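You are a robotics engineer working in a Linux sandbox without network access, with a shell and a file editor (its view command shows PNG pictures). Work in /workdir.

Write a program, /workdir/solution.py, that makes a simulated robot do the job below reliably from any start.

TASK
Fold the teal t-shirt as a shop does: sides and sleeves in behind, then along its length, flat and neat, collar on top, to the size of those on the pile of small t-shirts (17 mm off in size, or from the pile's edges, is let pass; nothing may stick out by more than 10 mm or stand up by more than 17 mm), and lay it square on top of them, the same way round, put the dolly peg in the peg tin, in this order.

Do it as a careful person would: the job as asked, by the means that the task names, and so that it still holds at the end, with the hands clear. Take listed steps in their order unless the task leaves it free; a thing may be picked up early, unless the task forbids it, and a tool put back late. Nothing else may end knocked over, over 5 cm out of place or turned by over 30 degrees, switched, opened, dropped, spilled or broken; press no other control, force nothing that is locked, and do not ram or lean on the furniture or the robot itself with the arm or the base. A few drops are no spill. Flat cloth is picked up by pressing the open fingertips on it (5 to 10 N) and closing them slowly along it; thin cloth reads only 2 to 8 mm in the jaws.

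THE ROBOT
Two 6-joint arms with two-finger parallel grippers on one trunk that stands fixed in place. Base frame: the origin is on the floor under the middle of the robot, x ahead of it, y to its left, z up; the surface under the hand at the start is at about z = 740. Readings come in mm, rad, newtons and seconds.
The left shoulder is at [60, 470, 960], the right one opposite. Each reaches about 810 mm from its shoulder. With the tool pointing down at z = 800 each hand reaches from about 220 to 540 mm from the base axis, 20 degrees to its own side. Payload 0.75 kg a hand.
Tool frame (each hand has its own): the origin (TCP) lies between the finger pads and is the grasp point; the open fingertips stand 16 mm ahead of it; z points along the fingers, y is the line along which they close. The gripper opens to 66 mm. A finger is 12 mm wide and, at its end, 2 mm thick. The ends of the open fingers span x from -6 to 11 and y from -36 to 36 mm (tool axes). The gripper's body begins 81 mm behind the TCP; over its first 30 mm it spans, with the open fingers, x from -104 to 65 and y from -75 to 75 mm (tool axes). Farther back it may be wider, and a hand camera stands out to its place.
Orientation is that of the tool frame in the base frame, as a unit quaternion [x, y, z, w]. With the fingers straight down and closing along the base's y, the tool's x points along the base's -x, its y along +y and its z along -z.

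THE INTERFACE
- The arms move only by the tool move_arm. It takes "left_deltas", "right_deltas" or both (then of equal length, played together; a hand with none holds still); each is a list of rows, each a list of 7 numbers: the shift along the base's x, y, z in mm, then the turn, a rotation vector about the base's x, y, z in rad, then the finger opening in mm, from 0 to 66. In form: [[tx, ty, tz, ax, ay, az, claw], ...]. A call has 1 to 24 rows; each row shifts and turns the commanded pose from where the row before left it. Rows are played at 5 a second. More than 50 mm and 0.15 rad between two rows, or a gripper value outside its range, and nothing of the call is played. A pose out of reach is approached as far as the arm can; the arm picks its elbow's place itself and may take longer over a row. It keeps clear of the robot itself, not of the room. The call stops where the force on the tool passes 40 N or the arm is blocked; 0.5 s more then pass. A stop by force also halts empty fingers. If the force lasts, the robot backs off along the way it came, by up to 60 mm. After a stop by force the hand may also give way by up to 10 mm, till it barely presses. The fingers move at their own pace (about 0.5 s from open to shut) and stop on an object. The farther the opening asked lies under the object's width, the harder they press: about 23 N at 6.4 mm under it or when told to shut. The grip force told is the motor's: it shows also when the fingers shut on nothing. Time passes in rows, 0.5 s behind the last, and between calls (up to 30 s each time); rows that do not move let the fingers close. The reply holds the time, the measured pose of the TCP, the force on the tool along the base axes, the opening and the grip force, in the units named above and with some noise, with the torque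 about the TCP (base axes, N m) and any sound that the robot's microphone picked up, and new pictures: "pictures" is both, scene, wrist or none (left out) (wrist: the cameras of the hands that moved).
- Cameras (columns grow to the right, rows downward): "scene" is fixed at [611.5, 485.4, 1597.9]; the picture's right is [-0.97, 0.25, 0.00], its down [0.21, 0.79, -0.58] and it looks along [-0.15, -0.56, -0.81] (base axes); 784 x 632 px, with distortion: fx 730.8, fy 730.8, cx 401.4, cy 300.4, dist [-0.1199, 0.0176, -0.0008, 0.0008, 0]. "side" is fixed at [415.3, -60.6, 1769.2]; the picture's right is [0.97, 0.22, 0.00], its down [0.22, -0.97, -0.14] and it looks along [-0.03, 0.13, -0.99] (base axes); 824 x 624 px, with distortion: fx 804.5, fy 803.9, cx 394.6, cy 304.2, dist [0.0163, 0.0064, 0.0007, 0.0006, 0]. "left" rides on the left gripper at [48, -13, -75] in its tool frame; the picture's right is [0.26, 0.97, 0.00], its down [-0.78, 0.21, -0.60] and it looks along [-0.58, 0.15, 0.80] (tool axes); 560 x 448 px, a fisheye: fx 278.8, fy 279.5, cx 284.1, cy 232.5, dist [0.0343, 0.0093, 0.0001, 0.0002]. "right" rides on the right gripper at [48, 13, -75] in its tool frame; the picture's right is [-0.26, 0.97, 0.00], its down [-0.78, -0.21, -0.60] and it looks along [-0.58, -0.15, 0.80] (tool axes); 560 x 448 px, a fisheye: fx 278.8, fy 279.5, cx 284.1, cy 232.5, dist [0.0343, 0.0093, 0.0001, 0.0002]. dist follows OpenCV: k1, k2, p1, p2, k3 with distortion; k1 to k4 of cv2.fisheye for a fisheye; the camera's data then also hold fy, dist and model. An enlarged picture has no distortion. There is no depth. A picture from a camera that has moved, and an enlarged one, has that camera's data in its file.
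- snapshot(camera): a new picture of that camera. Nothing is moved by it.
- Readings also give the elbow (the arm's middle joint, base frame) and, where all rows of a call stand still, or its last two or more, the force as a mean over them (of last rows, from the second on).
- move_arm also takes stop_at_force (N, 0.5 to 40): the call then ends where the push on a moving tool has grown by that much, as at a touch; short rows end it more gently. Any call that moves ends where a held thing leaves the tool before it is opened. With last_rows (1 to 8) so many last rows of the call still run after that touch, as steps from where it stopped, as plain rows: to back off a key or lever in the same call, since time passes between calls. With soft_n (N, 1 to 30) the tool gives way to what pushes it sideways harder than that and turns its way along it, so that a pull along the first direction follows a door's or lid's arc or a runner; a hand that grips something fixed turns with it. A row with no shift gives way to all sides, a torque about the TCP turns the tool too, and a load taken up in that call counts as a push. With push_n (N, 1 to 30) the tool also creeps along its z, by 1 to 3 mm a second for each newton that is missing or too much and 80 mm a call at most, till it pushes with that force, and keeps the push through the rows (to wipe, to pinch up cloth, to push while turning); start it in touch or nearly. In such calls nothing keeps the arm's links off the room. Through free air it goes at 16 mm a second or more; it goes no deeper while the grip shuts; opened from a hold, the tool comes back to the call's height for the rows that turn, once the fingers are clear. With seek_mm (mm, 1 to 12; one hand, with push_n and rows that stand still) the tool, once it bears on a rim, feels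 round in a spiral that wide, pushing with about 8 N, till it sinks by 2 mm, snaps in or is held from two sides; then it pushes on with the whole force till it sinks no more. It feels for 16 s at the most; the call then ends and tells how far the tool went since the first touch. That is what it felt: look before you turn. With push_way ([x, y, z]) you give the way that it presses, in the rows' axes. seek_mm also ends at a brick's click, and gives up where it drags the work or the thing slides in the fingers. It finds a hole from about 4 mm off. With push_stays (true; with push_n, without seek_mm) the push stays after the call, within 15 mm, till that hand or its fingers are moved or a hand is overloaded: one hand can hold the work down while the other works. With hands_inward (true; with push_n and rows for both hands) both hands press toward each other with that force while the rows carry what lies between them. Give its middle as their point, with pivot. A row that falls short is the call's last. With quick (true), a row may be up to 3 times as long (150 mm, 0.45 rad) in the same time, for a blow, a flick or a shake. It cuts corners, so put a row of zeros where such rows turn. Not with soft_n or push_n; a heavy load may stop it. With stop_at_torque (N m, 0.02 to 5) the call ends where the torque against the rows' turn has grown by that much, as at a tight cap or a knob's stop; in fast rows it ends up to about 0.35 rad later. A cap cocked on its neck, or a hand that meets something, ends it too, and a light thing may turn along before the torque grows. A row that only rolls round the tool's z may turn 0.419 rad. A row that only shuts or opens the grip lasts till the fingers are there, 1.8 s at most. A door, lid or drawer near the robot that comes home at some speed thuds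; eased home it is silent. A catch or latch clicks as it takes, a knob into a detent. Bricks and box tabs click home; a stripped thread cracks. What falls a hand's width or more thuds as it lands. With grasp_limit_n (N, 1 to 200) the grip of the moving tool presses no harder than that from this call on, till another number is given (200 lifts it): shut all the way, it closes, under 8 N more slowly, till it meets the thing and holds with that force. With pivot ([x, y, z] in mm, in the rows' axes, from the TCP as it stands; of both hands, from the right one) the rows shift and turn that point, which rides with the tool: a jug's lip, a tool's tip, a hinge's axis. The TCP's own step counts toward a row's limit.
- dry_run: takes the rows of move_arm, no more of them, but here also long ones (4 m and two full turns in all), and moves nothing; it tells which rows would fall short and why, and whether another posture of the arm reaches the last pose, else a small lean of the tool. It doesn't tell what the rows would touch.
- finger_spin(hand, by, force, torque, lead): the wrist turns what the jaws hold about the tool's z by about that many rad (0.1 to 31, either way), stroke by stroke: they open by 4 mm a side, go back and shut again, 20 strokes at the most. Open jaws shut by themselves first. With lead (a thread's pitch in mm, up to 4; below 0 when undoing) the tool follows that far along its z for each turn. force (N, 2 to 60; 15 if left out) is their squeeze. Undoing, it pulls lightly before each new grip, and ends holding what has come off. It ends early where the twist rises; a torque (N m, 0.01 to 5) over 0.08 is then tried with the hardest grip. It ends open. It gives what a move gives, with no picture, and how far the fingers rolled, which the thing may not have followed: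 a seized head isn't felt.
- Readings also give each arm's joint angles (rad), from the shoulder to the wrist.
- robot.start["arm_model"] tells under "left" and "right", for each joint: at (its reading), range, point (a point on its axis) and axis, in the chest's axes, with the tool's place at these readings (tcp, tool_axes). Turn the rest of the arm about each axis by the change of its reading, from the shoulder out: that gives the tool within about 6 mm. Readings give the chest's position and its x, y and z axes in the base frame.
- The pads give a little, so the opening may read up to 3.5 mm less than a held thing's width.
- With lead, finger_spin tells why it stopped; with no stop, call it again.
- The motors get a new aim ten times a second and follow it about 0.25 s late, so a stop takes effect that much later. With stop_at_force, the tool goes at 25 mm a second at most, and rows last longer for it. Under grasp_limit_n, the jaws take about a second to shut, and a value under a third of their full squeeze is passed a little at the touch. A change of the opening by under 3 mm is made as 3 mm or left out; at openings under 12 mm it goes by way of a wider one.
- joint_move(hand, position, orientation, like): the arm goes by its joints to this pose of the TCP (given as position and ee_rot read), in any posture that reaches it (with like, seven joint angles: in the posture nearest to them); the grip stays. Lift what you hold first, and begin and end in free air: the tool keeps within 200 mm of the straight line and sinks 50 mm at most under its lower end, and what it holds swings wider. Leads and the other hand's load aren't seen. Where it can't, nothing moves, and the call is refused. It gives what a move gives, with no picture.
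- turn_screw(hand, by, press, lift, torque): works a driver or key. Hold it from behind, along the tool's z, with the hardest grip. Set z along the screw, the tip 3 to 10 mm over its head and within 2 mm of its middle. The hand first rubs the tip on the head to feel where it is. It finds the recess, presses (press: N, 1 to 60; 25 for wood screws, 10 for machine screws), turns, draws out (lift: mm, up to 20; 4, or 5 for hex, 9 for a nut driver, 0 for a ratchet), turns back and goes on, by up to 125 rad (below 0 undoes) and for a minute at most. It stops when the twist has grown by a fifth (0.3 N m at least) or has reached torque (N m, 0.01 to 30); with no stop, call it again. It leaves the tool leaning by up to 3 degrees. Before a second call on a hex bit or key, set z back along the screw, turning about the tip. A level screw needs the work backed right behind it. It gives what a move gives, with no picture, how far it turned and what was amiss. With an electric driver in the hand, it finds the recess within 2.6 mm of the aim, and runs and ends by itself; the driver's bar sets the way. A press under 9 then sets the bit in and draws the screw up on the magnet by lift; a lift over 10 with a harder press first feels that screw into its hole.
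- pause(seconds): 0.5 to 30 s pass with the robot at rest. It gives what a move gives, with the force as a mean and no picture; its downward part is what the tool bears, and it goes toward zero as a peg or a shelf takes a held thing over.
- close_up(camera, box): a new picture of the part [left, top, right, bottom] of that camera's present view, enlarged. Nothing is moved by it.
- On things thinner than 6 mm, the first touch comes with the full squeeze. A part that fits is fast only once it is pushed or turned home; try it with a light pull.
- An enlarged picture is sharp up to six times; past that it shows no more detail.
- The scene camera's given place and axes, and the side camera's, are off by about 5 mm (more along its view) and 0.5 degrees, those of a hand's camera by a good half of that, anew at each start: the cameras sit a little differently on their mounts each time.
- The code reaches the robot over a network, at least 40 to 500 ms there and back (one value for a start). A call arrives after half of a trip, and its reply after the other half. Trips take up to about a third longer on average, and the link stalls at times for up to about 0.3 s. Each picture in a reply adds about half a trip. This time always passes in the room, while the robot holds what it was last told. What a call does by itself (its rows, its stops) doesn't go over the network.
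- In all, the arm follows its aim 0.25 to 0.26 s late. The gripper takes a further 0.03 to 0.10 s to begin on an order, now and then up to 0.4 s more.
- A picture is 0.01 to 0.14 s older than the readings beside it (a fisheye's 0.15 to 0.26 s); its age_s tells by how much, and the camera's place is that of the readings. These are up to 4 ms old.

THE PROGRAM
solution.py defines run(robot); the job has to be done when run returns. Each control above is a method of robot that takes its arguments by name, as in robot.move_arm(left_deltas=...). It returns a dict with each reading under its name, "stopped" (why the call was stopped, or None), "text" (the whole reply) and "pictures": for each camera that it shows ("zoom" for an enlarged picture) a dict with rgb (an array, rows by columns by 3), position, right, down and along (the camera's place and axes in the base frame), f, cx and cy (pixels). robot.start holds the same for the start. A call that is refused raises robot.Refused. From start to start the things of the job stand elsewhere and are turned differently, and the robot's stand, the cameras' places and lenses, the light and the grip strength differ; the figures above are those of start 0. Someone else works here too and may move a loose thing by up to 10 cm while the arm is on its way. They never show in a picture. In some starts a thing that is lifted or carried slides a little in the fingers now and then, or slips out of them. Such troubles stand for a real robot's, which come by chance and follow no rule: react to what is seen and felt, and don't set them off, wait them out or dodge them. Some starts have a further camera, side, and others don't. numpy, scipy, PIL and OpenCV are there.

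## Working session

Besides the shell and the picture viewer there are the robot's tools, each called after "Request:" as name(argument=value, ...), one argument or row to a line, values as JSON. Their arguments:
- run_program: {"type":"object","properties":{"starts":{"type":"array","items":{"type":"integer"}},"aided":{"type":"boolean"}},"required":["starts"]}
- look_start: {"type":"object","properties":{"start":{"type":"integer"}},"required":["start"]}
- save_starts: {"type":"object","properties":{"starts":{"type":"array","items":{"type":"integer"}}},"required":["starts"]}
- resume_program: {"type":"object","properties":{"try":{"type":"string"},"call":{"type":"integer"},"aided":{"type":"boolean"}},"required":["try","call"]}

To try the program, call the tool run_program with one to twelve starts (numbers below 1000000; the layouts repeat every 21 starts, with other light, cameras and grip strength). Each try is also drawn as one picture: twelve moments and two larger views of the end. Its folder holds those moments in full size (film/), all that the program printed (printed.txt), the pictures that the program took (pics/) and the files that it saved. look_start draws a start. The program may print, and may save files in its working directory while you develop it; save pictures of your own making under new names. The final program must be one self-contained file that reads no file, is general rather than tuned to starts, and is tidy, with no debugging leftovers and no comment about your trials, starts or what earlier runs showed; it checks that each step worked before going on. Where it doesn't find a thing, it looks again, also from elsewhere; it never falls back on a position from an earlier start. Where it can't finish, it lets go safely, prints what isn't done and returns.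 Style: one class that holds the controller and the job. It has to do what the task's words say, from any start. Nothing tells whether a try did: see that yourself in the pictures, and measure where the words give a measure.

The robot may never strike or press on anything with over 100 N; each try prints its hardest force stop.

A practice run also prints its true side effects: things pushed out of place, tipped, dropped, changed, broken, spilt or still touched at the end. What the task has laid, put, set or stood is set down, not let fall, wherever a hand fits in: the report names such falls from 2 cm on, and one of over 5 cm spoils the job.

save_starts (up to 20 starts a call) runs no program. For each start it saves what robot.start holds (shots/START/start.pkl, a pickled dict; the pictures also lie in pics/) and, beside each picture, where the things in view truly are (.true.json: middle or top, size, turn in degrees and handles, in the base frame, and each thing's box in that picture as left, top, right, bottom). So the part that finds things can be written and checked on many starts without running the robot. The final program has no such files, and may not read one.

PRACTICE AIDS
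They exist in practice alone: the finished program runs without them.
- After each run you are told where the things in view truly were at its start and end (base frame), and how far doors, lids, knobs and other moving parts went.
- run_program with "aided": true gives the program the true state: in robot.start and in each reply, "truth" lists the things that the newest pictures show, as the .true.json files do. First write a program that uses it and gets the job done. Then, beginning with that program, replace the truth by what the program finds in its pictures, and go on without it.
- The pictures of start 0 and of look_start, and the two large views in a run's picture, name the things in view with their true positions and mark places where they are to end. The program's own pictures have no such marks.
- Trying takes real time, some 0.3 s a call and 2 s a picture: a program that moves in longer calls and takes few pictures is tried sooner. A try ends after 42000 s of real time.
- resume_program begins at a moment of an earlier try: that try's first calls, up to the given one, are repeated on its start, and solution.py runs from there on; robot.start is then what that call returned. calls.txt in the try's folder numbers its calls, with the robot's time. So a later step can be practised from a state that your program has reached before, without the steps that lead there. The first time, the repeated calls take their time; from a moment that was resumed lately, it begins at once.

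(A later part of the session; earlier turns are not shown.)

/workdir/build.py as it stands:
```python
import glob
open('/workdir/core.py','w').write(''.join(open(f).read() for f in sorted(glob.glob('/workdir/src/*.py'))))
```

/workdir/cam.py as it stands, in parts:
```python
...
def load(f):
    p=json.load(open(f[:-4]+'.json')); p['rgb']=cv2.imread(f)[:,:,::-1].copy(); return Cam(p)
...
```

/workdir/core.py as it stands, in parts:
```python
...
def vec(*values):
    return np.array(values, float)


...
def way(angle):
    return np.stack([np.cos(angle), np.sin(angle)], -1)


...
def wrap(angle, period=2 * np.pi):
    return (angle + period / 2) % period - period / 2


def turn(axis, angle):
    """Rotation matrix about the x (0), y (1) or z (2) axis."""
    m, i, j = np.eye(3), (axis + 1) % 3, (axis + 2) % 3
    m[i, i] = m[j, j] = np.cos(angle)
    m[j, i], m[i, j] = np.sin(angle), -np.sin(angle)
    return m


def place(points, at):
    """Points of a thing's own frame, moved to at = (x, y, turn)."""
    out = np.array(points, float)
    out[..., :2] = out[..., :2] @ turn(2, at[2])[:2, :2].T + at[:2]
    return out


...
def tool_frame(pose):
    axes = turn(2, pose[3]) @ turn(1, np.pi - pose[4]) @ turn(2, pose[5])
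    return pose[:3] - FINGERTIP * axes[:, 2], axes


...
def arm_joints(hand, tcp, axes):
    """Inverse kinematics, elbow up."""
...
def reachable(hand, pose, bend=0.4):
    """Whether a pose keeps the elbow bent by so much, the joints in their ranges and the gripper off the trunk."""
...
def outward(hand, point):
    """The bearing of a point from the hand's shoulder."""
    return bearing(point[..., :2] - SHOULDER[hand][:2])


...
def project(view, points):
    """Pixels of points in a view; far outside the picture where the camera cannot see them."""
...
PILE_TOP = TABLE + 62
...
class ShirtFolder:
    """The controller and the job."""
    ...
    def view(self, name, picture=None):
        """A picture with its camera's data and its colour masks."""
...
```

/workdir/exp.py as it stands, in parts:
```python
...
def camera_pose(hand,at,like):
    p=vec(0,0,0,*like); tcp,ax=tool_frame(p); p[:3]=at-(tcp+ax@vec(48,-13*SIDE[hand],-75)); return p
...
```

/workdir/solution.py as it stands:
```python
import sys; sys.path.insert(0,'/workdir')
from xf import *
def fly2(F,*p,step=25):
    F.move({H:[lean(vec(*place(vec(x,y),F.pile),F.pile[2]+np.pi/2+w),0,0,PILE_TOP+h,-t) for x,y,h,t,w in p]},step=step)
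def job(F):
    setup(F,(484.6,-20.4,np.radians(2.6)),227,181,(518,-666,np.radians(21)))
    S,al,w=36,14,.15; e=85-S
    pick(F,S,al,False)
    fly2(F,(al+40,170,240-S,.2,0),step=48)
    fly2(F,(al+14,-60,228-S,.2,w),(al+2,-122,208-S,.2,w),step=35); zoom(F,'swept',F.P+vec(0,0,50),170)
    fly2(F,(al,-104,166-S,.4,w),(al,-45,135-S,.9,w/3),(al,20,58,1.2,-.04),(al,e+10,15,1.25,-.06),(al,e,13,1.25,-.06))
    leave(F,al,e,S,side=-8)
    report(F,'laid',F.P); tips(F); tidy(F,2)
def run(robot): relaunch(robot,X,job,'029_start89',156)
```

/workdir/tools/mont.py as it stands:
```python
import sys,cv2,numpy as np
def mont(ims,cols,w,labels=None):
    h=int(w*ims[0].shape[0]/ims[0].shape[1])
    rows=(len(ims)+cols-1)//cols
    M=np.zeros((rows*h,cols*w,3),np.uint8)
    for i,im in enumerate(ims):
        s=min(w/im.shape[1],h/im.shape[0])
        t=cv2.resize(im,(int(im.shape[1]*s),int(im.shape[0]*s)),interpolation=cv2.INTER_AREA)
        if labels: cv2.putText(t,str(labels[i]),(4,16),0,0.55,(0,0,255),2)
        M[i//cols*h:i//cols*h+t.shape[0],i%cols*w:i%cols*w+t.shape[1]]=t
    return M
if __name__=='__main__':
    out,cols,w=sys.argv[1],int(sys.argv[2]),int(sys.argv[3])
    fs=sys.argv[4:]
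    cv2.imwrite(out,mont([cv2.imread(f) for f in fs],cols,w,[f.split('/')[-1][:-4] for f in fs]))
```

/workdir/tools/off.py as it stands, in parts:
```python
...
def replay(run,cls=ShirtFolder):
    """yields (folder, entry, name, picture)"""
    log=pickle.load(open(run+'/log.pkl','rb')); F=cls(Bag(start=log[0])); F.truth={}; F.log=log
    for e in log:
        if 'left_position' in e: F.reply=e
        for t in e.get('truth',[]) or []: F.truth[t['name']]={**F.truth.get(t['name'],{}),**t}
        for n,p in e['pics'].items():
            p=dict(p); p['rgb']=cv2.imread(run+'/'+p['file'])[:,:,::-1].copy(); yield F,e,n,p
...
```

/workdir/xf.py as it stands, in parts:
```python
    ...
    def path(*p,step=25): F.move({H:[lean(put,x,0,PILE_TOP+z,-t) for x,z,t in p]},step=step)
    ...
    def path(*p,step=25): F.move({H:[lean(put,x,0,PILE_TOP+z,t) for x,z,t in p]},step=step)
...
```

```bash
cd /workdir && ls tools runs | tail -80; cat tools/dry.py tools/ed.py tools/last.sh tools/zs.py tools/neck.py; ls runs/029_start89 | head -80; cat runs/029_start89/solution.py 2>/dev/null | head -50
```

```text
024_start22
025_start22
026_start22
027_start22
028_start62
028_start63
028_start64
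028_start65
028_start66
028_start67
028_start69
028_start70
028_start72
028_start77
028_start79
028_start80
029_start85
029_start86
029_start87
029_start88
029_start89
029_start90
029_start91
029_start92
029_start94
029_start95
029_start96
029_start98
030_start89
031_start89
032_start89
033_start89
034_start89
035_start89
036_start89
037_start89
038_start89
039_start89

tools:
cal1.py
cal2.py
cal3.py
crop.py
dry.py
dry2.py
dryx.py
ed.py
fake.py
fmask.py
fric.py
fric2.py
fric3.py
half.py
heap.py
last.sh
lookopt.py
maps.py
mklayouts.py
mont.py
neck.py
off.py
seq.py
showlay.py
slv.py
t1.py
t10.py
t11.py
t2.py
t3.py
t4.py
t5.py
t6.py
t7.py
t8.py
t9.py
tips.py
wid.py
xfer.py
zs.py
from fake import *
import solution
L=pickle.load(open('layouts.pkl','rb')); st=pickle.load(open('shots/0/start.pkl','rb'))
def cloth_of(poly):
    m=draw(poly); return Bag(mask=m,area=m.sum()*4,centre=GRID[m].mean(0),outline=outline(m),depth=depth_in(m),duck=np.zeros((0,2)),hidden=0,views=[])
ks=[int(a) for a in sys.argv[1:]] or list(L)
os.makedirs('/tmp/fk',exist_ok=True); os.chdir('/tmp/fk'); open('out.txt','w')
class Y(solution.X):
    dry=1
    def survey(s): s.room=s.L.room; s.things=dict(s.L.things); s.cloth=s.w=s.L.cloth; s.w.depth=depth_in(s.w.mask)
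    def locate(s,n,h=None): s.look_at(h or s.nearer_hand(s.things[n]),vec(*s.things[n][:2],TABLE),230); return s.things[n]
    def view(s,n,p=None): return None
    def edge_shift(s,v,b): return vec(0,0)
    def look_at_shirt(s,*a): s.look_from({h:s.own(h,ACROSS) for h in HANDS}); s.cloth=s.w; return s.w
    def look_at_pile(s): return s.locate('pile','right')
    def look_on_pile(s):
        c=cloth_of(place(FOLDED*1.03,s.things['pile'])); c.duck=np.zeros((900,2)); s.cloth=c; return c
    def gap(s,h): return 12 if s.name=='peg' and s.arms[h].grip==0 else super().gap(h)
    name=None
    def carry(s,n,g,r=0):
        s.name=n; ok=super().carry(n,g,r); s.name=None; s.inn=r>0; return ok
    inn=False
    def peg_in_tin(s): return s.inn
    def pull_taut(s): return max(150,norm(s.tip('left')-s.tip('right'))/2+5)
    def rec(s,n,ok,w=None):
        s.line.append(f"{n}{'' if ok else ' FAIL'}@{s.robot.r.t:.0f}")
        if w is not None: s.w=cloth_of(w)
        return ok
    def drag(s,h,b,g): return s.rec('drag',super().drag(h,b,g),s.w.outline+(g-b.point)*.9)
    def lay(s,b,e,f,t):
        s.k+=1; ok=super().lay(b,e,f,t)
        return s.rec('lay',ok,place(SHIRT*vec(1,.97),s.bench+(vec(70,10,.35) if s.k==1 else vec(4,5,.02))))
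    def pull_sleeves(s,at): return s.rec('pull',super().pull_sleeves(at),place(SHIRT*vec(1,1.01),at))
    def fold_side(s,at,h,*a): return s.rec('side',super().fold_side(at,h,*a),place(HALF_DONE if h=='left' else STRIP,at))
    def fold_hem(s,f): return s.rec('hem',super().fold_hem(f),place(FOLDED*1.03+vec(320,0),f.at))
    def slide(s,at,g): return s.rec('slide',super().slide(at,g),place(FOLDED*1.03,g))
    def stack(s,*a): ok=super().stack(*a); return s.rec(f"stack{s.arms['right'].pose[4]:.2f}",ok)
for k in ks:
    def job(F):
        F.L=L[k]; F.line=[]; F.k=0; t=time.time(); dev.say('LAYOUT',k)
        try: solution.job(F)
        finally: print(k,f'{time.time()-t:.0f}s',' '.join(F.line),'end',round(F.robot.r.t),flush=True)
    dev.launch(Fake(st),Y,job)
def sub(f,a,b):
    s=open(f).read(); assert a in s,(f,a[:80]); open(f,'w').write(s.replace(a,b))
def between(f,a,b,new):
    s=open(f).read(); i=s.index(a); j=s.index(b,i) if b else len(s); open(f,'w').write(s[:i]+new+s[j:])
G='/workdir/src/a_geometry.py'; V='/workdir/src/b_vision.py'; S='/workdir/src/b_wshirt.py'; C='/workdir/src/c_control.py'; D='/workdir/src/d_things.py'; E='/workdir/src/e_cloth.py'; F='/workdir/src/f_fold.py'
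cd /workdir; r=$(ls -d runs/* | tail -1); date; echo $r; grep -E "${G:-.}" $r/out.txt | grep -v look_from | cut -c1-170; rm -f a.png; python tools/zs.py a.png ${1:-4} ${2:-400} $r
from off import *
out,cols,w=sys.argv[1],int(sys.argv[2]),int(sys.argv[3]); ims=[];lab=[]
for r in sys.argv[4:]:
    fs=sorted(glob.glob(r+'/z*.jpg')) if not r.endswith('.jpg') else [r]
    for f in fs:
        im=cv2.imread(f); s=min(im.shape[:2]); im=cv2.getRectSubPix(im,(s,s),(im.shape[1]/2,im.shape[0]/2))
        ims.append(cv2.resize(im,(w,w),interpolation=cv2.INTER_AREA)); lab.append(f[5:8]+f.split('/')[-1][1:-4])
cv2.imwrite(out,mont(ims,cols,w,lab))
from off import *
import re
def neck(cloth, at):
    x, y = unplace(cloth.outline, at).T
    def top(across): return x[abs(y - across) < 4].max(initial=-1e3)
    return max(np.arange(-45, 46), key=lambda m: top(m - 50) + top(m + 50))
for r in sys.argv[1:]:
    L=open(r+'/out.txt').read().split('\n'); out=[]
    ks=[i for i,l in enumerate(L) if l.startswith('   SIDES')]
    if len(ks)<2: continue
    idx=[max(i for i in range(ks[0]-1) if L[i].startswith('FIT')),ks[0]-1,ks[-1]-1]
    for j,i in enumerate(idx):
        m=re.match(r'FIT \[\s*(\S+)\s+(\S+)\s*\] (\S+)',L[i]); at=vec(float(m[1]),float(m[2]),np.radians(float(m[3])))
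        n=int(re.search(r'n=(\d+)',next(x for x in L[i::-1] if x.startswith('== ')))[1]); c=pickle.load(open(f'{r}/m{n:03d}.pkl','rb'))
        if j==2: at=old
        old=at
        o=f"neck {neck(c,at):3d} true {unplace(c.truth['neck'][:2],at)[1]:3.0f}"
        if j==1: o+=f" L {side_edge(c,at,1,30,380)(vec(30,380)).round()} Rhem {side_edge(c,at,-1,30,180)(30).round()}"
        if j==2: o+=f" L {side_edge(c,at,1,30,380)(vec(30,380)).round()} R {side_edge(c,at,-1,30,380)(vec(30,380)).round()}"
        out.append(o)
    print(r[-2:],' | '.join(out))
calls.txt
film
film.png
log.pkl
m053.pkl
m074.pkl
m096.pkl
m110.pkl
m123.pkl
m139.pkl
m153.pkl
out.txt
p000_left.jpg
p000_right.jpg
p000_scene.jpg
p000_side.jpg
p002_scene.jpg
p003_side.jpg
p005_left.jpg
p006_right.jpg
p008_left.jpg
p009_right.jpg
p012_left.jpg
p013_right.jpg
p016_left.jpg
p018_left.jpg
p020_left.jpg
p022_right.jpg
p024_right.jpg
p026_right.jpg
p028_right.jpg
p030_right.jpg
p032_left.jpg
p039_left.jpg
p041_left.jpg
p048_left.jpg
p050_left.jpg
p051_right.jpg
p052_scene.jpg
p053_side.jpg
p055_left.jpg
p056_right.jpg
p071_left.jpg
p072_right.jpg
p073_scene.jpg
p074_side.jpg
p077_left.jpg
p078_right.jpg
p093_left.jpg
p094_right.jpg
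p095_scene.jpg
p096_side.jpg
p098_left.jpg
p099_right.jpg
p107_left.jpg
p108_right.jpg
p109_scene.jpg
p110_side.jpg
p112_right.jpg
p113_left.jpg
p120_left.jpg
p121_right.jpg
p122_scene.jpg
p123_side.jpg
p128_left.jpg
p129_right.jpg
p136_left.jpg
p137_right.jpg
p138_scene.jpg
p139_side.jpg
p142_left.jpg
p143_right.jpg
p150_left.jpg
p151_right.jpg
p152_scene.jpg
p153_side.jpg
p155_right.jpg
p156_zoom.jpg
p158_right.jpg
p160_right.jpg
import sys; sys.path.insert(0,'/workdir')
from exp import *
STARTS=[85,86,87,88,89,90,91,92,94,95,96,98]
VAR=[dict(),dict(scoop=50),dict(scoop=50,along=15),dict(face=np.pi,scoop=70),dict(along=15,bulge=.15),dict(scoop=50,bulge=.35),
     dict(scoop=50,back=12),dict(scoop=42,bulge=.15,drag=25),dict(face=np.pi,scoop=58),dict(scoop=62),dict(scoop=42,along=28),dict(scoop=42,along=10,back=12,drag=0)]
class Y(X):
    def hook(s,tag): zoom(s,tag,s.tip('right')-vec(0,0,50),150); return True
def job(F):
    k=STARTS.index(START) if START in STARTS else int(os.environ.get('K',0))
    HOW.update(VAR[k],pull=k%2==1,apart=(0,5)[k%4>1]); say(HOW)
    F.survey(); F.choose_bench()
    for n in('tin','peg'): F.clear_away(n)
    f=F.fold(F.spread())
    if f is None: return say('BAD FOLD')
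    F.frame=f.at; report(F,'folded',vec(*f.at[:2],755))
    if HOW['face']<2: peek(F,vec(*f.at[:2],755),(f.at[2]+np.pi/2,.9,np.pi/2),240)
    pile=F.look_at_pile(); P=vec(*pile[:2],815)
    above(F,P)
    for t in(-1.2,-.9,-.6):
        if peek(F,P-vec(0,0,20),(pile[2]+np.pi/2,t,np.pi/2),230): break
    ok=F.stack(f,pile); say('STACK',ok)
    if not ok: return F.put_down()
    report(F,'laid',P); inspect(F,'laid',P)
    touch(F,pile,PILE_TOP,[(x,0,h) for x in(50,-5,-60) for h in(58,9,58)],60); report(F,'patted',P)
    touch(F,pile,PILE_TOP,[(35,25,58),(35,25,15),(50,45,15),(50,45,58)],30); report(F,'stroked',P)
def run(robot): launch(robot,Y,job)
```

```bash
cd /workdir && G='REPORT|TIPS|NUDGE' bash tools/last.sh 3 500; cat tools/fake.py tools/off.py tools/dryx.py; ls runs/039_start89
```

```text
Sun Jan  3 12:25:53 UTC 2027
runs/039_start89
REPORT laid com [-4.  5.] neck [ 94. -12.] [[-99, -62], [96, -90], [91, 69], [-106, 75]] z 17.0 49.0 slab [518.0, -666.0] -69.0
TIPS [[77, 37, 16], [96, -45, 5], [75, 54, 5], [27, 56, 19]]
NUDGE [-72.7 -35.7] [ -4.3 -18.3]
REPORT nudged com [-6. -5.] neck [ 94. -10.] [[-98, -80], [109, -81], [81, 72], [-116, 54]] z 15.0 42.0 slab [518.0, -666.0] -69.0
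NUDGE [-80.   28.3] [13.3 25.7]
REPORT nudged com [-4.  3.] neck [95. -9.] [[-101, -64], [100, -89], [87, 71], [-107, 78]] z 15.0 44.0 slab [518.0, -666.0] -69.0
"""dry test of a job against a fake robot that follows its commands and replays pictures"""
from off import *
import dev,os
class Fake:
    class Refused(Exception): pass
    def __init__(s,start): 
        s.start=start; s.state={k:v for k,v in start.items() if k!='pictures'}; s.t=0
        s.cmd={h:[vec(*start[h+'_position']),Rotation.from_quat(start[h+'_ee_rot']).as_matrix()] for h in HANDS}
    def move_arm(s,**kw):
        for h in HANDS:
            R=kw.get(h+'_deltas')
            if R is None: continue
            assert 1<=len(R)<=24
            for r in R:
                assert norm(r[:3])<=50 and norm(r[3:6])<=.15 and 0<=r[6]<=66,r
                q0=arm_joints(h,*s.cmd[h])
                s.cmd[h]=[s.cmd[h][0]+r[:3],Rotation.from_rotvec(r[3:6]).as_matrix()@s.cmd[h][1]]
                q=arm_joints(h,*s.cmd[h])
                if abs(q-q0).max()>.8 or abs(q[5])>3.03 or abs(q[3])>3.0 or q[1]>-.15 or q[4]>2.19 or q[2]<.1: dev.say('JOINT',h,s.cmd[h][0],q0,q); print('JOINT',h,s.cmd[h][0],q0,q)
            q=arm_joints(h,*s.cmd[h]); p,A=arm_chain(h,q-joint_lag(h,q,np.zeros(6)))[:2]
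            under=max(745-p[2]-16*A[2,2],0); p=p+vec(0,0,under)
            s.state.update({h+'_position':list(p),h+'_ee_rot':list(Rotation.from_matrix(A).as_quat()),h+'_finger_gap':max(R[-1][6],3),h+'_wrist_force':[0,0,3+under*1.2]}); n=len(R)
        s.t+=n*.2+.5; s.state.update(time_s=round(s.t,1),stopped=None,text='')
        return dict(s.state)
    def close_up(s,camera,box): return {'pictures':{'zoom':s.start['pictures'][camera]}}
    def snapshot(s,camera): return {'pictures':{camera:s.start['pictures'][camera]}}
import sys; sys.path.insert(0,'/workdir'); sys.path.insert(0,'/workdir/tools')
import build
from core import *
import pickle, glob, time
from mont import mont
np.set_printoptions(precision=1,suppress=True,linewidth=200)
def replay(run,cls=ShirtFolder):
    """yields (folder, entry, name, picture)"""
    log=pickle.load(open(run+'/log.pkl','rb')); F=cls(Bag(start=log[0])); F.truth={}; F.log=log
    for e in log:
        if 'left_position' in e: F.reply=e
        for t in e.get('truth',[]) or []: F.truth[t['name']]={**F.truth.get(t['name'],{}),**t}
        for n,p in e['pics'].items():
            p=dict(p); p['rgb']=cv2.imread(run+'/'+p['file'])[:,:,::-1].copy(); yield F,e,n,p
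def disp(top,box=None):
    "grid image -> x up, y left"
    if box: (c0,r0),(c1,r1)=np.int32(cells([[box[0],box[2]],[box[1],box[3]]])); top=top[r0:r1,c0:c1]
    return np.ascontiguousarray(np.uint8(np.clip(top[::-1,::-1],0,255)))
from fake import *
import solution,exp
st=pickle.load(open('/workdir/shots/0/start.pkl','rb'))
os.makedirs('/tmp/fk',exist_ok=True); os.chdir('/tmp/fk'); open('out.txt','w')
orig=exp.relaunch
def rl(robot,cls,job,run,n):
    log=pickle.load(open('/workdir/runs/'+run+'/log.pkl','rb')); e=next(x for x in log[::-1] if x['n']<=n); last=next(x for x in log[::-1] if x['n']<=n and 'left_position' in x)
    robot.state.update({k:v for k,v in last.items() if k.startswith(('left','right'))}); robot.cmd={h:list(e['arms'][h].command) for h in HANDS}
    def j(F):
        for e in log:
            for t in e.get('truth') or []: F.spy.truth[t['name']]=t
        job(F)
    orig(robot,cls,j,run,n)
solution.relaunch=rl
solution.run(Fake(st)); print(''.join(l[:140].rstrip()+'\n' for l in open('out.txt') if len(sys.argv)>1 or not l.startswith(('#','REPORT','NOTE'))))
calls.txt
film
film.png
log.pkl
out.txt
p000_zoom.jpg
p163_scene.jpg
p172_right.jpg
p173_zoom.jpg
p177_right.jpg
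p178_zoom.jpg
p182_right.jpg
p183_zoom.jpg
pics
printed.txt
solution.py
z164_hang.jpg
z167_swept.jpg
z173_laid.jpg
z178_nudged.jpg
z183_nudged.jpg
```

View /workdir/a.png

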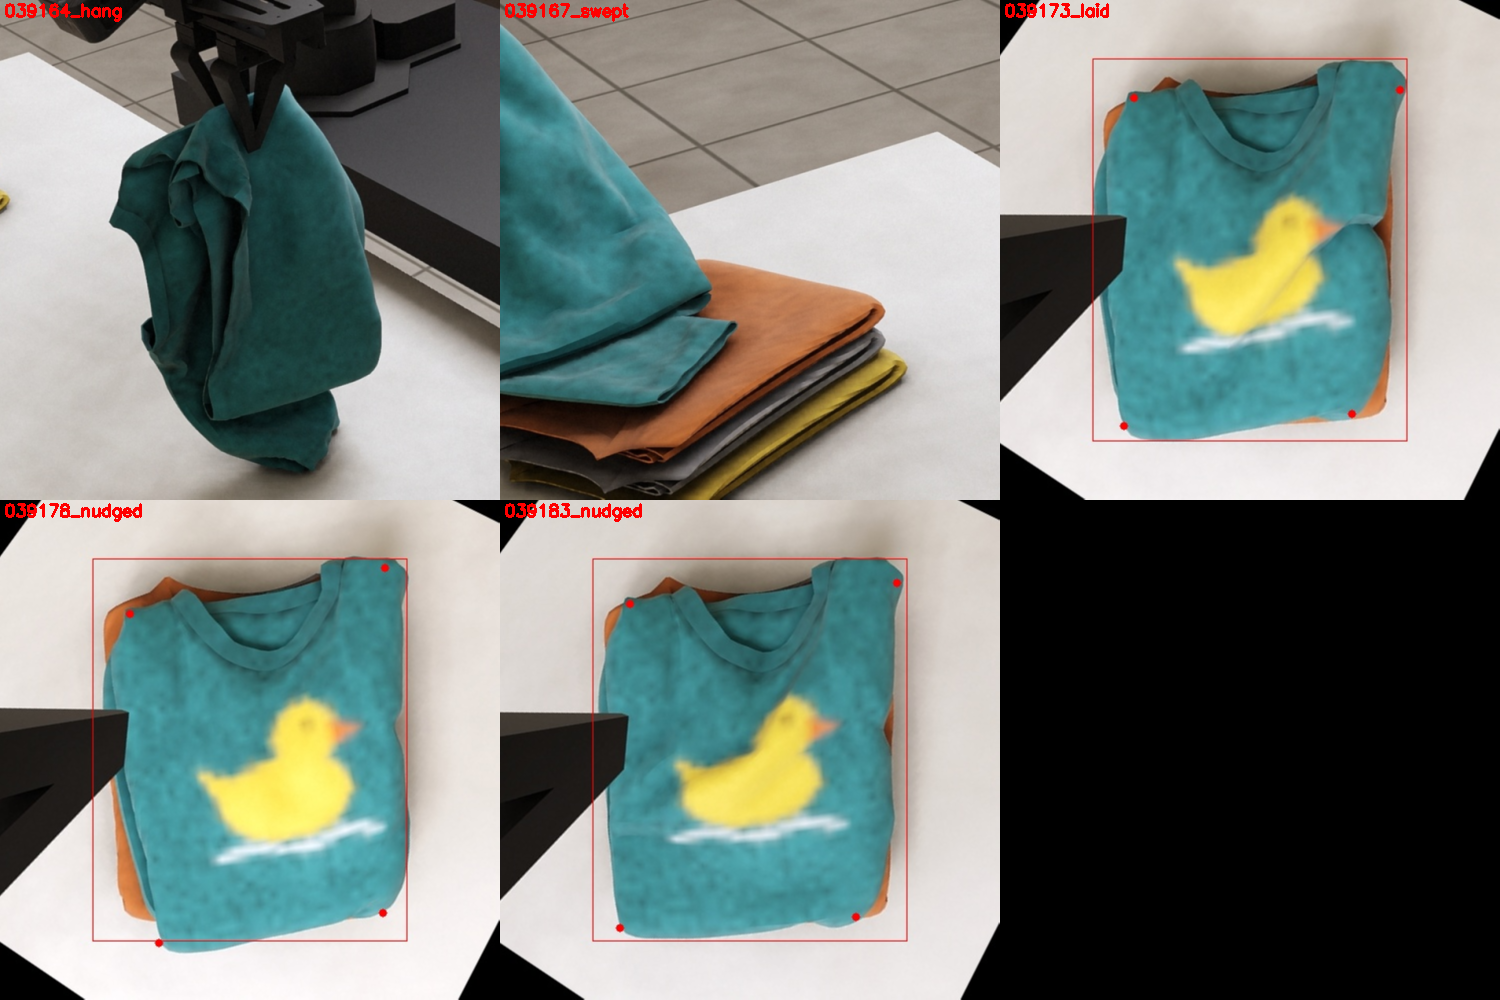

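```bash
cd /workdir && python tools/neck.py runs/029_start* ; grep -h REPORT runs/029_start*/out.txt | cut -c1-140; python - <<'E'
import pickle,numpy as np,sys
sys.path.insert(0,'/workdir')
from core import *
L=pickle.load(open('layouts.pkl','rb'))
for k,l in L.items(): print(k,{n:(a[:2].round().tolist(),round(np.degrees(wrap(a[2])))) for n,a in l.things.items()})
log=pickle.load(open('runs/039_start89/log.pkl','rb'))
for t in [e for e in log if e.get('truth')][-1]['truth']: print(t)
E
```

```text
85 neck   4 true  17 | neck   3 true  12 L [87. 89.] Rhem -144.0 | neck  -3 true   6 L [70. 83.] R [ -92. -104.]
86 neck   9 true  12 | neck   3 true   4 L [88. 84.] Rhem -139.0 | neck  -4 true  -0 L [74. 77.] R [-118. -112.]
87 neck  10 true   4 | neck  -2 true  -7 L [88. 90.] Rhem -142.0 | neck  -2 true  -6 L [55. 93.] R [-112.  -92.]
88 neck   4 true   2 | neck   4 true   2 L [90. 83.] Rhem -139.0 | neck  -6 true  -5 L [79. 76.] R [-110. -101.]
89 neck  12 true  10 | neck  -1 true   1 L [86. 91.] Rhem -150.0 | neck  -3 true  -1 L [67. 86.] R [-103.  -95.]
90 neck   5 true   9 | neck  15 true  15 L [82. 88.] Rhem -141.0 | neck   0 true   1 L [63. 71.] R [-116. -106.]
91 neck  -2 true   8 | neck   0 true   3 L [89. 88.] Rhem -143.0 | neck  -9 true  -2 L [69. 76.] R [-105.  -96.]
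92 neck   4 true   4 | neck  11 true  10 L [92. 75.] Rhem -139.0 | neck  -8 true -10 L [77. 58.] R [-109. -109.]
94 neck   1 true   9 | neck   2 true   0 L [87. 89.] Rhem -146.0 | neck  -1 true  -1 L [72. 88.] R [-103. -108.]
95 neck  -2 true   3 | neck  -2 true   5 L [90. 84.] Rhem -139.0 | neck  -8 true  -2 L [73. 77.] R [-109. -108.]
96 neck  -6 true   1 | neck  -6 true   1 L [86. 88.] Rhem -128.0 | neck -15 true  -7 L [70. 81.] R [-110. -107.]
98 neck   6 true   2 | neck   4 true   1 L [84. 91.] Rhem -148.0 | neck  -6 true -10 L [67. 80.] R [-111. -100.]
REPORT folded com [-7.  6.] neck [111.  20.] [[-97, -77], [91, -82], [103, 103], [-104, 89]] z 12.0 44.0 slab [374.0, -682.0] -95.0
REPORT laid com [-13.   1.] neck [100. -31.] [[-105, -72], [120, -83], [60, 106], [-97, 65]] z 18.0 64.0 slab [375.0, -682.0] -95.0
REPORT patted com [-15.   1.] neck [100. -31.] [[-108, -74], [120, -83], [60, 107], [-110, 66]] z 14.0 43.0 slab [375.0, -682.0] -95.0
REPORT stroked com [-14.   3.] neck [102. -28.] [[-108, -74], [120, -81], [60, 106], [-110, 69]] z 14.0 42.0 slab [375.0, -682.0] -95.0
REPORT folded com [-12.  -3.] neck [111.   9.] [[-109, -103], [85, -102], [113, 85], [-102, 89]] z 12.0 48.0 slab [380.0, -717.0] -117.0
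REPORT laid com [-24. -11.] neck [ 89. -50.] [[-110, -109], [102, -103], [69, 69], [-120, 62]] z 15.0 49.0 slab [381.0, -717.0] -117.0
REPORT patted com [-24. -11.] neck [ 91. -51.] [[-111, -109], [102, -104], [71, 66], [-120, 62]] z 14.0 49.0 slab [381.0, -717.0] -117.0
REPORT stroked com [-22.  -8.] neck [ 95. -44.] [[-106, -109], [104, -101], [78, 76], [-119, 64]] z 14.0 45.0 slab [381.0, -717.0] -117.0
REPORT folded com [-19.  -4.] neck [97. -8.] [[-118, -86], [83, -93], [114, 46], [-104, 83]] z 14.0 60.0 slab [544.0, -649.0] -59.0
REPORT laid com [30. 45.] neck [115.  64.] [[-48, -38], [131, -80], [96, 163], [-79, 103]] z 6.0 49.0 slab [542.0, -646.0] -59.0
REPORT patted com [30. 44.] neck [118.  66.] [[-51, -38], [130, -81], [96, 163], [-78, 104]] z 4.0 39.0 slab [542.0, -646.0] -59.0
REPORT stroked com [33. 50.] neck [115.  72.] [[-46, -30], [131, -75], [96, 165], [-76, 108]] z 2.0 42.0 slab [542.0, -646.0] -59.0
REPORT folded com [-7.  3.] neck [107.   4.] [[-114, -76], [71, -93], [115, 82], [-68, 92]] z 13.0 47.0 slab [462.0, -579.0] -68.0
REPORT laid com [-27.   0.] neck [23. -4.] [[-114, -90], [54, -55], [73, 96], [-126, 65]] z 18.0 68.0 slab [462.0, -579.0] -68.0
REPORT patted com [-26.  -0.] neck [25.  1.] [[-114, -90], [65, -61], [74, 98], [-126, 66]] z 15.0 59.0 slab [462.0, -579.0] -68.0
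REPORT stroked com [-25.   2.] neck [30. 11.] [[-112, -90], [66, -61], [74, 102], [-127, 67]] z 15.0 49.0 slab [462.0, -579.0] -68.0
REPORT folded com [-11.  -0.] neck [104.   1.] [[-108, -77], [90, -81], [92, 90], [-100, 85]] z 13.0 50.0 slab [518.0, -666.0] -69.0
REPORT laid com [ 1. -5.] neck [ 96. -14.] [[-91, -76], [108, -108], [84, 69], [-108, 53]] z 16.0 42.0 slab [518.0, -666.0] -69.0
REPORT patted com [ 0. -4.] neck [ 98. -14.] [[-91, -76], [107, -107], [85, 69], [-111, 56]] z 14.0 41.0 slab [518.0, -666.0] -69.0
REPORT stroked com [ 2. -3.] neck [101. -11.] [[-91, -74], [107, -105], [89, 77], [-111, 58]] z 14.0 39.0 slab [518.0, -666.0] -69.0
REPORT folded com [-7.  4.] neck [114.  18.] [[-104, -89], [94, -87], [117, 92], [-95, 92]] z 13.0 44.0 slab [540.0, -505.0] -107.0
REPORT laid com [-30.  -6.] neck [ 86. -65.] [[-123, -91], [84, -84], [58, 74], [-91, 77]] z 16.0 48.0 slab [540.0, -505.0] -107.0
REPORT patted com [-29.  -5.] neck [ 86. -66.] [[-122, -91], [85, -85], [58, 76], [-109, 64]] z 14.0 38.0 slab [540.0, -505.0] -107.0
REPORT stroked com [-27.  -3.] neck [ 87. -63.] [[-122, -91], [86, -82], [86, 51], [-108, 66]] z 14.0 38.0 slab [540.0, -505.0] -107.0
REPORT folded com [-11.   0.] neck [103.  12.] [[-105, -83], [94, -84], [97, 94], [-100, 85]] z 12.0 54.0 slab [509.0, -619.0] -68.0
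REPORT laid com [-7.  1.] neck [ 99. -15.] [[-102, -71], [101, -98], [90, 79], [-105, 77]] z 15.0 41.0 slab [509.0, -618.0] -68.0
REPORT patted com [-8.  1.] neck [101. -16.] [[-104, -72], [100, -99], [91, 79], [-106, 77]] z 13.0 38.0 slab [509.0, -618.0] -68.0
REPORT stroked com [-6.  3.] neck [104. -12.] [[-103, -73], [100, -99], [89, 84], [-105, 78]] z 13.0 35.0 slab [509.0, -618.0] -68.0
REPORT folded com [-8.  3.] neck [111.  26.] [[-106, -82], [88, -83], [126, 80], [-106, 80]] z 13.0 51.0 slab [549.0, -680.0] -94.0
REPORT laid com [-16.  -0.] neck [ 95. -41.] [[-104, -75], [105, -96], [68, 94], [-116, 64]] z 17.0 54.0 slab [549.0, -680.0] -94.0
REPORT patted com [-17.  -0.] neck [ 95. -42.] [[-104, -76], [105, -97], [68, 95], [-116, 67]] z 15.0 45.0 slab [549.0, -680.0] -94.0
REPORT stroked com [-15.   2.] neck [ 98. -39.] [[-102, -73], [105, -94], [70, 102], [-114, 70]] z 15.0 47.0 slab [549.0, -680.0] -94.0
REPORT folded com [-8.  4.] neck [  28. -102.] [[-71, -96], [101, -84], [59, 94], [-121, 76]] z 14.0 48.0 slab [382.0, -621.0] -66.0
REPORT folded com [-9.  1.] neck [113.  17.] [[-101, -86], [91, -85], [132, 68], [-97, 91]] z 13.0 50.0 slab [492.0, -664.0] -90.0
REPORT laid com [-21.  20.] neck [ 88. -36.] [[-119, -56], [97, -64], [75, 78], [-111, 77]] z 17.0 47.0 slab [492.0, -664.0] -90.0
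REPORT patted com [-22.  19.] neck [ 89. -35.] [[-120, -58], [101, -63], [75, 77], [-114, 76]] z 15.0 41.0 slab [492.0, -664.0] -90.0
REPORT stroked com [-17.  26.] neck [ 94. -27.] [[-115, -54], [104, -59], [82, 85], [-107, 86]] z 15.0 41.0 slab [492.0, -664.0] -90.0
REPORT folded com [-11.   6.] neck [100.  16.] [[-91, -91], [65, -101], [94, 107], [-107, 90]] z 12.0 47.0 slab [519.0, -560.0] -72.0
REPORT laid com [ -1. -11.] neck [ 95. -30.] [[-86, -83], [109, -105], [56, 102], [-102, 47]] z 17.0 57.0 slab [520.0, -560.0] -72.0
REPORT patted com [ -1. -10.] neck [ 96. -29.] [[-87, -85], [109, -105], [55, 103], [-106, 49]] z 14.0 40.0 slab [520.0, -560.0] -72.0
REPORT stroked com [ 2. -5.] neck [101. -19.] [[-84, -80], [110, -100], [56, 110], [-102, 57]] z 14.0 43.0 slab [520.0, -560.0] -72.0
REPORT folded com [-16.   6.] neck [94. 35.] [[-95, -90], [105, -87], [74, 117], [-116, 83]] z 12.0 38.0 slab [434.0, -634.0] -84.0
REPORT laid com [-7. -3.] neck [108. -34.] [[-115, -56], [112, -101], [98, 82], [-81, 77]] z 16.0 56.0 slab [434.0, -634.0] -84.0
REPORT patted com [-7. -3.] neck [109. -36.] [[-116, -57], [112, -102], [98, 84], [-89, 77]] z 13.0 39.0 slab [434.0, -634.0] -84.0
REPORT stroked com [-5.  2.] neck [113. -28.] [[-114, -54], [114, -95], [110, 78], [-88, 83]] z 13.0 47.0 slab [434.0, -634.0] -84.0
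0 {'tin': ([667.0, 120.0], 175), 'peg': ([373.0, -14.0], 127), 'pile': ([528.0, -534.0], 30)}
1 {'tin': ([543.0, -46.0], 161), 'peg': ([320.0, -198.0], 97), 'pile': ([370.0, -685.0], -5)}
2 {'tin': ([474.0, -37.0], 0), 'peg': ([285.0, 24.0], 51), 'pile': ([365.0, -731.0], -25)}
3 {'tin': ([483.0, 105.0], 134), 'peg': ([490.0, -51.0], 15), 'pile': ([551.0, -648.0], 31)}
4 {'tin': ([405.0, 161.0], 29), 'peg': ([240.0, 80.0], 70), 'pile': ([462.0, -585.0], 25)}
5 {'tin': ([475.0, 114.0], -178), 'peg': ([329.0, 31.0], 70), 'pile': ([509.0, -669.0], 22)}
6 {'tin': ([655.0, 103.0], 157), 'peg': ([292.0, 23.0], 112), 'pile': ([533.0, -505.0], -19)}
7 {'tin': ([585.0, 202.0], 166), 'peg': ([337.0, 139.0], 56), 'pile': ([500.0, -619.0], 24)}
8 {'tin': ([552.0, 131.0], 11), 'peg': ([347.0, 37.0], 46), 'pile': ([536.0, -687.0], 1)}
9 {'tin': ([565.0, 56.0], 34), 'peg': ([411.0, 149.0], 127), 'pile': ([512.0, -641.0], -27)}
10 {'tin': ([545.0, 60.0], 26), 'peg': ([352.0, 101.0], 36), 'pile': ([372.0, -622.0], 21)}
11 {'tin': ([490.0, 85.0], 162), 'peg': ([329.0, 35.0], 35), 'pile': ([486.0, -647.0], -8)}
12 {'tin': ([579.0, 231.0], 3), 'peg': ([338.0, 233.0], 91), 'pile': ([524.0, -570.0], 22)}
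13 {'tin': ([290.0, 257.0], 26), 'peg': ([242.0, 95.0], 131), 'pile': ([725.0, -253.0], 40)}
14 {'tin': ([474.0, 8.0], 6), 'peg': ([298.0, -87.0], 46), 'pile': ([432.0, -632.0], 8)}
15 {'tin': ([565.0, 150.0], 31), 'peg': ([280.0, 101.0], 99), 'pile': ([453.0, -594.0], 16)}
16 {'tin': ([560.0, 17.0], 11), 'peg': ([337.0, -76.0], 109), 'pile': ([431.0, -753.0], 24)}
17 {'tin': ([553.0, 51.0], -179), 'peg': ([366.0, 104.0], 24), 'pile': ([606.0, -603.0], 21)}
18 {'tin': ([429.0, 152.0], 5), 'peg': ([294.0, 41.0], 68), 'pile': ([360.0, -629.0], 23)}
19 {'tin': ([503.0, 176.0], 4), 'peg': ([320.0, 69.0], 121), 'pile': ([535.0, -494.0], 6)}
20 {'tin': ([595.0, -131.0], 16), 'peg': ([413.0, 24.0], 70), 'pile': ([350.0, -707.0], 6)}
{'name': 'teal t-shirt', 'centre': [513.0, -665.0, 817.0], 'corners': [[447.0, -762.0, 817.0], [643.0, -713.0, 823.0], [574.0, -568.0, 830.0], [390.0, -632.0, 811.0]], 'top_z': 846.0, 'own_corners': [[574.0, -602.0, 817.0], [623.0, -673.0, 807.0], [566.0, -591.0, 807.0], [521.0, -606.0, 820.0]], 'lies_open': 0.24, 'neck': [610.0, -640.0, 808.0]}
{'name': 'dolly peg', 'centre': [518.0, 361.0, 747.0], 'size': [15.0, 107.0, 15.0], 'yaw': 89.0, 'tilt': 0, 'foot_top_z': [740.0, 755.0]}
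{'name': 'peg tin', 'top': [740.0, 321.0, 744.0], 'size': [94.0, 144.0], 'yaw': -90.0}
{'name': 'folded orange t-shirt', 'centre': [518.0, -666.0, 792.0], 'size': [189.0, 229.0, 21.0], 'yaw': -69.0, 'tilt': 0, 'foot_top_z': [782.0, 802.0]}
{'name': 'folded grey t-shirt', 'centre': [529.0, -666.0, 771.0], 'size': [189.0, 229.0, 21.0], 'yaw': -68.0, 'tilt': 0, 'foot_top_z': [758.0, 783.0]}
{'name': 'folded yellow t-shirt', 'centre': [521.0, -662.0, 750.0], 'size': [189.0, 229.0, 21.0], 'yaw': -70.0, 'tilt': 0, 'foot_top_z': [738.0, 762.0]}
```

```bash
cd /workdir && cat > tools/t12.py <<'E'
from off import *
L=pickle.load(open('layouts.pkl','rb'))
S,al,w=36,14,.2; e=85-S
P=[(al+40,170,250-S,.2,0),(al+26,-60,240-S,.2,w),(al+2,-122,208-S,.2,w),(al,-104,166-S,.4,w),(al,-45,135-S,.9,w/3),(al,20,58,1.2,-.04),(al,e+10,15,1.25,-.06),(al,e+52,38,1.25,-.06)]
def ok(tip,ax,bend=.4):
    tcp=tip-16*ax[:,2]; q=arm_joints('right',tcp,ax)
    r=''
    if not bend<q[2]<2.7: r+='b'
    if not -3<q[1]<-.23: r+='s'
    if abs(q[3])>2.4: r+='3'
    if not .33<q[4]<2.1: r+='4'
    if abs(q[5])>2.9: r+='5'
    return r or '.'
for k,l in L.items():
    p=l.things['pile']; o=f'{k:2d} {p[:2]} {np.degrees(wrap(p[2])):4.0f} '
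    for phi in (0,.2,.4,.6,.8,1.0,1.2):
        s=''
        for x,y,h,t,yw in P:
            ax=tool_frame(vec(0,0,0,p[2]+np.pi/2+yw,-t,np.pi/2))[1]
            a2=ax@turn(1,phi)
            if a2[:2,2]@way(p[2]+yw)<-1e-6: a2=ax@turn(1,-phi); sg=-1
            else: sg=1
            s+=ok(place(vec(x,y,PILE_TOP+h),p),a2)[0]
        o+=s+' '
    print(o,sg)
E
python tools/t12.py
```

```text
 0 [ 527.6 -533.5]   30 ........ ........ ........ ....33.. ....3333 4....333 .....333  -1
 1 [ 369.6 -685. ]   -5 ........ ........ ........ ....3... ....33.. 4...333. 3....333  -1
 2 [ 365.5 -731. ]  -25 ........ ........ ........ ........ ....3... ....33.. ...5333.  -1
 3 [ 551.4 -648.3]   31 .bb..... .bb..... ..b.43.. ....3333 .....333 ....5333 ....5.33  -1
 4 [ 461.6 -584.7]   25 ........ ........ ........ ....33.. ....3333 4....333 .....333  -1
 5 [ 508.9 -668.7]   22 ..b..... ........ ....4... ....333. .....333 .....333 .....333  -1
 6 [ 533.4 -505.5]  -19 b....sbb b.....sb b......s ........ ..44.... .443.... .333....  -1
 7 [ 499.8 -618.5]   24 ........ ........ ....4... ....333. ....3333 .....333 .....333  -1
 8 [ 535.6 -686.8]    1 .bb..... ........ ........ ........ ....33.. 4...3333 3...3333  -1
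 9 [ 512.1 -641.5]  -27 b.....bb b......s ........ ........ ...4.... .443.... .3.33...  -1
10 [ 371.8 -622.4]   21 ........ ........ ....3... ....33.. .....33b .....33b ......3b  -1
11 [ 485.7 -647.4]   -8 ........ ........ ........ ........ ....3... ....33.. ....3333  -1
12 [ 524.  -569.9]   22 ........ ........ ........ ....3... ....333. 4...3333 .....333  -1
13 [ 724.7 -253.4]   40 bbbbbbbb bbbbbbbb bbbb.sbs bbbb.... .bbb4... .bbb333. 4bbb.333  -1
14 [ 432.3 -631.8]    8 ........ ........ ........ ....3... ....33.. 4...3333 3....333  -1
15 [ 453.  -594.3]   16 ........ ........ ........ ....3... ....333. 4...3333 3....333  -1
16 [ 430.7 -752.8]   24 ........ ....4... ....3333 .....333 .....333 ......33 ....5...  -1
17 [ 606.1 -602.7]   21 .bbb.... .bb..... .bb..... ....4... ....3333 4...3333 .....333  -1
18 [ 359.8 -629.1]   23 ........ ........ ....3... ....33.. .....33b .....33b .......b  -1
19 [ 535.3 -493.9]    6 b....... ........ ........ ........ ...4.... ....3... ...5333.  -1
20 [ 349.9 -706.7]    6 ........ ........ ........ ....33.. ....3333 .....333 .....333  -1
```

```bash
cd /workdir && cat > tools/t13.py <<'E'
from off import *
from exp import camera_pose
L=pickle.load(open('layouts.pkl','rb'))
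for F,e,n,p in replay('runs/039_start89'):
    if e['n']==172: break
E
cat > tools/t13.py <<'E'
from off import *
from exp import camera_pose
L=pickle.load(open('layouts.pkl','rb'))
log=pickle.load(open('runs/039_start89/log.pkl','rb')); F=ShirtFolder(Bag(start=log[0]))
for e in log:
    if 'left_position' in e: F.reply=e
    if e['n']==172: break
p=dict(e['pics']['right']); p['rgb']=cv2.imread('runs/039_start89/p172_right.jpg')[:,:,::-1].copy(); v=F.view('right',p)
im=p['rgb'][:,:,::-1].copy(); im[~v.free]//=2; cv2.imwrite('b.png',im)
g=np.array(list(product(np.arange(-135,136,15),np.arange(-120,121,15),[815.])))
for t,r in product((.3,.5,.7,.9),(2.2,2.6,2.85,-2.85,-2.6)):
    o_=f't{t} r{r}: '
    for k in(0,2,3,5,6,9,10,13,16,17):
        P=L[k].things['pile']; o=outward('right',P)
        for back,h in product((0,40,80,120,160,200,240),(380,340,300)):
            q=camera_pose('right',vec(*(P[:2]-back*way(o)),815+h),(o,t,r))
            if reachable('right',q,.5): break
        else: o_+='   ---     '; continue
        tcp,ax=tool_frame(q); v.position=tcp+ax@v.given[0]; v.axes=ax@v.given[1]; u=np.int32(project(v,place(g,P)))
        ok=v.free[np.clip(u[:,1],0,447),np.clip(u[:,0],0,559)]
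        o_+=f'{back:3d}/{h} {int((~ok).sum()):2d} '
    print(o_)
E
python tools/t13.py
```

```text
t0.3 r2.2:   0/380 13   0/380 10   0/380 18   0/380 15   0/380 19   0/380 16   0/380 17 120/300 119   0/380 18   0/340 16 
t0.3 r2.6:   0/380 12   0/380 15   0/380  9   0/380  9   0/380  7   0/380  8   0/380  9 120/340 104   0/380  4   0/340 19 
t0.3 r2.85:   0/380 15   0/380 14   0/380  9   0/380 10   0/380 11   0/380 11   0/380 11 120/340 100   0/380  6   0/380 14 
t0.3 r-2.85:   0/380 30   0/380 28   0/380 34   0/380 34   0/380 34   0/380 35   0/380 33 120/340 84   0/380 35   0/340 33 
t0.3 r-2.6:   0/380 39   0/380 39   0/380 38   0/380 37   0/380 45   0/380 41   0/380 38 120/300 108   0/380 33   0/340 47 
t0.5 r2.2:   0/380 54   0/380 47   0/380 54   0/380 54   0/380 52   0/380 51   0/380 54  80/300 30   0/380 55   0/380 53 
t0.5 r2.6:   0/380 34   0/380 45   0/380 27   0/380 31   0/380 43   0/380 45   0/380 30  80/300 25   0/380 29   0/380 37 
t0.5 r2.85:   0/380 28   0/380 12   0/380 36   0/380 32   0/380 34   0/380 28   0/380 33  80/300 29   0/380 42   0/380 26 
t0.5 r-2.85:   0/380 80   0/380 82   0/380 81   0/380 80   0/380 77   0/380 78   0/380 80  80/300 37   0/380 81   0/380 78 
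t0.5 r-2.6:   0/380 92   0/380 92   0/380 89   0/380 92   0/380 93   0/380 93   0/380 92  80/300 50   0/380 86   0/380 93 
t0.7 r2.2:   0/380 108   0/380 108   0/380 108   0/380 108   0/380 108   0/380 109   0/380 108  80/340 42   0/380 103   0/380 110 
t0.7 r2.6:   0/380 75   0/380 81   0/380 70   0/380 70   0/380 87   0/380 86   0/380 73  40/300 55   0/380 76   0/380 78 
t0.7 r2.85:   0/380 42   0/380 27   0/380 51   0/380 48   0/380 43   0/380 42   0/380 47  40/300 49   0/380 54   0/380 37 
t0.7 r-2.85:   0/380 145   0/380 132   0/380 141   0/380 145   0/380 129   0/380 130   0/380 145  80/340 69   0/380 138   0/380 141 
t0.7 r-2.6:   0/380 165   0/380 177   0/380 162   0/380 164   0/380 164   0/380 169   0/380 161  80/340 80   0/380 159   0/380 167 
t0.9 r2.2:   0/380 179   0/380 188   0/380 178   0/380 178   0/380 179   0/380 184   0/380 177  40/300 117   0/380 170   0/380 180 
t0.9 r2.6:   0/380 129   0/380 129   0/380 130   0/380 128   0/380 128   0/380 128   0/380 130  40/340 96   0/380 127   0/380 130 
t0.9 r2.85:   0/380 42   0/380 39   0/380 45   0/380 44   0/380 40   0/380 40   0/380 43  40/340 45   0/380 49   0/380 42 
t0.9 r-2.85:   0/380 179   0/380 175   0/380 175   0/380 177   0/380 175   0/380 170   0/380 176  40/340 150   0/380 175   0/380 177 
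t0.9 r-2.6:   0/380 259   0/380 256   0/380 253   0/380 257   0/380 240   0/380 246   0/380 256  40/300 173   0/380 243   0/380 260 
```

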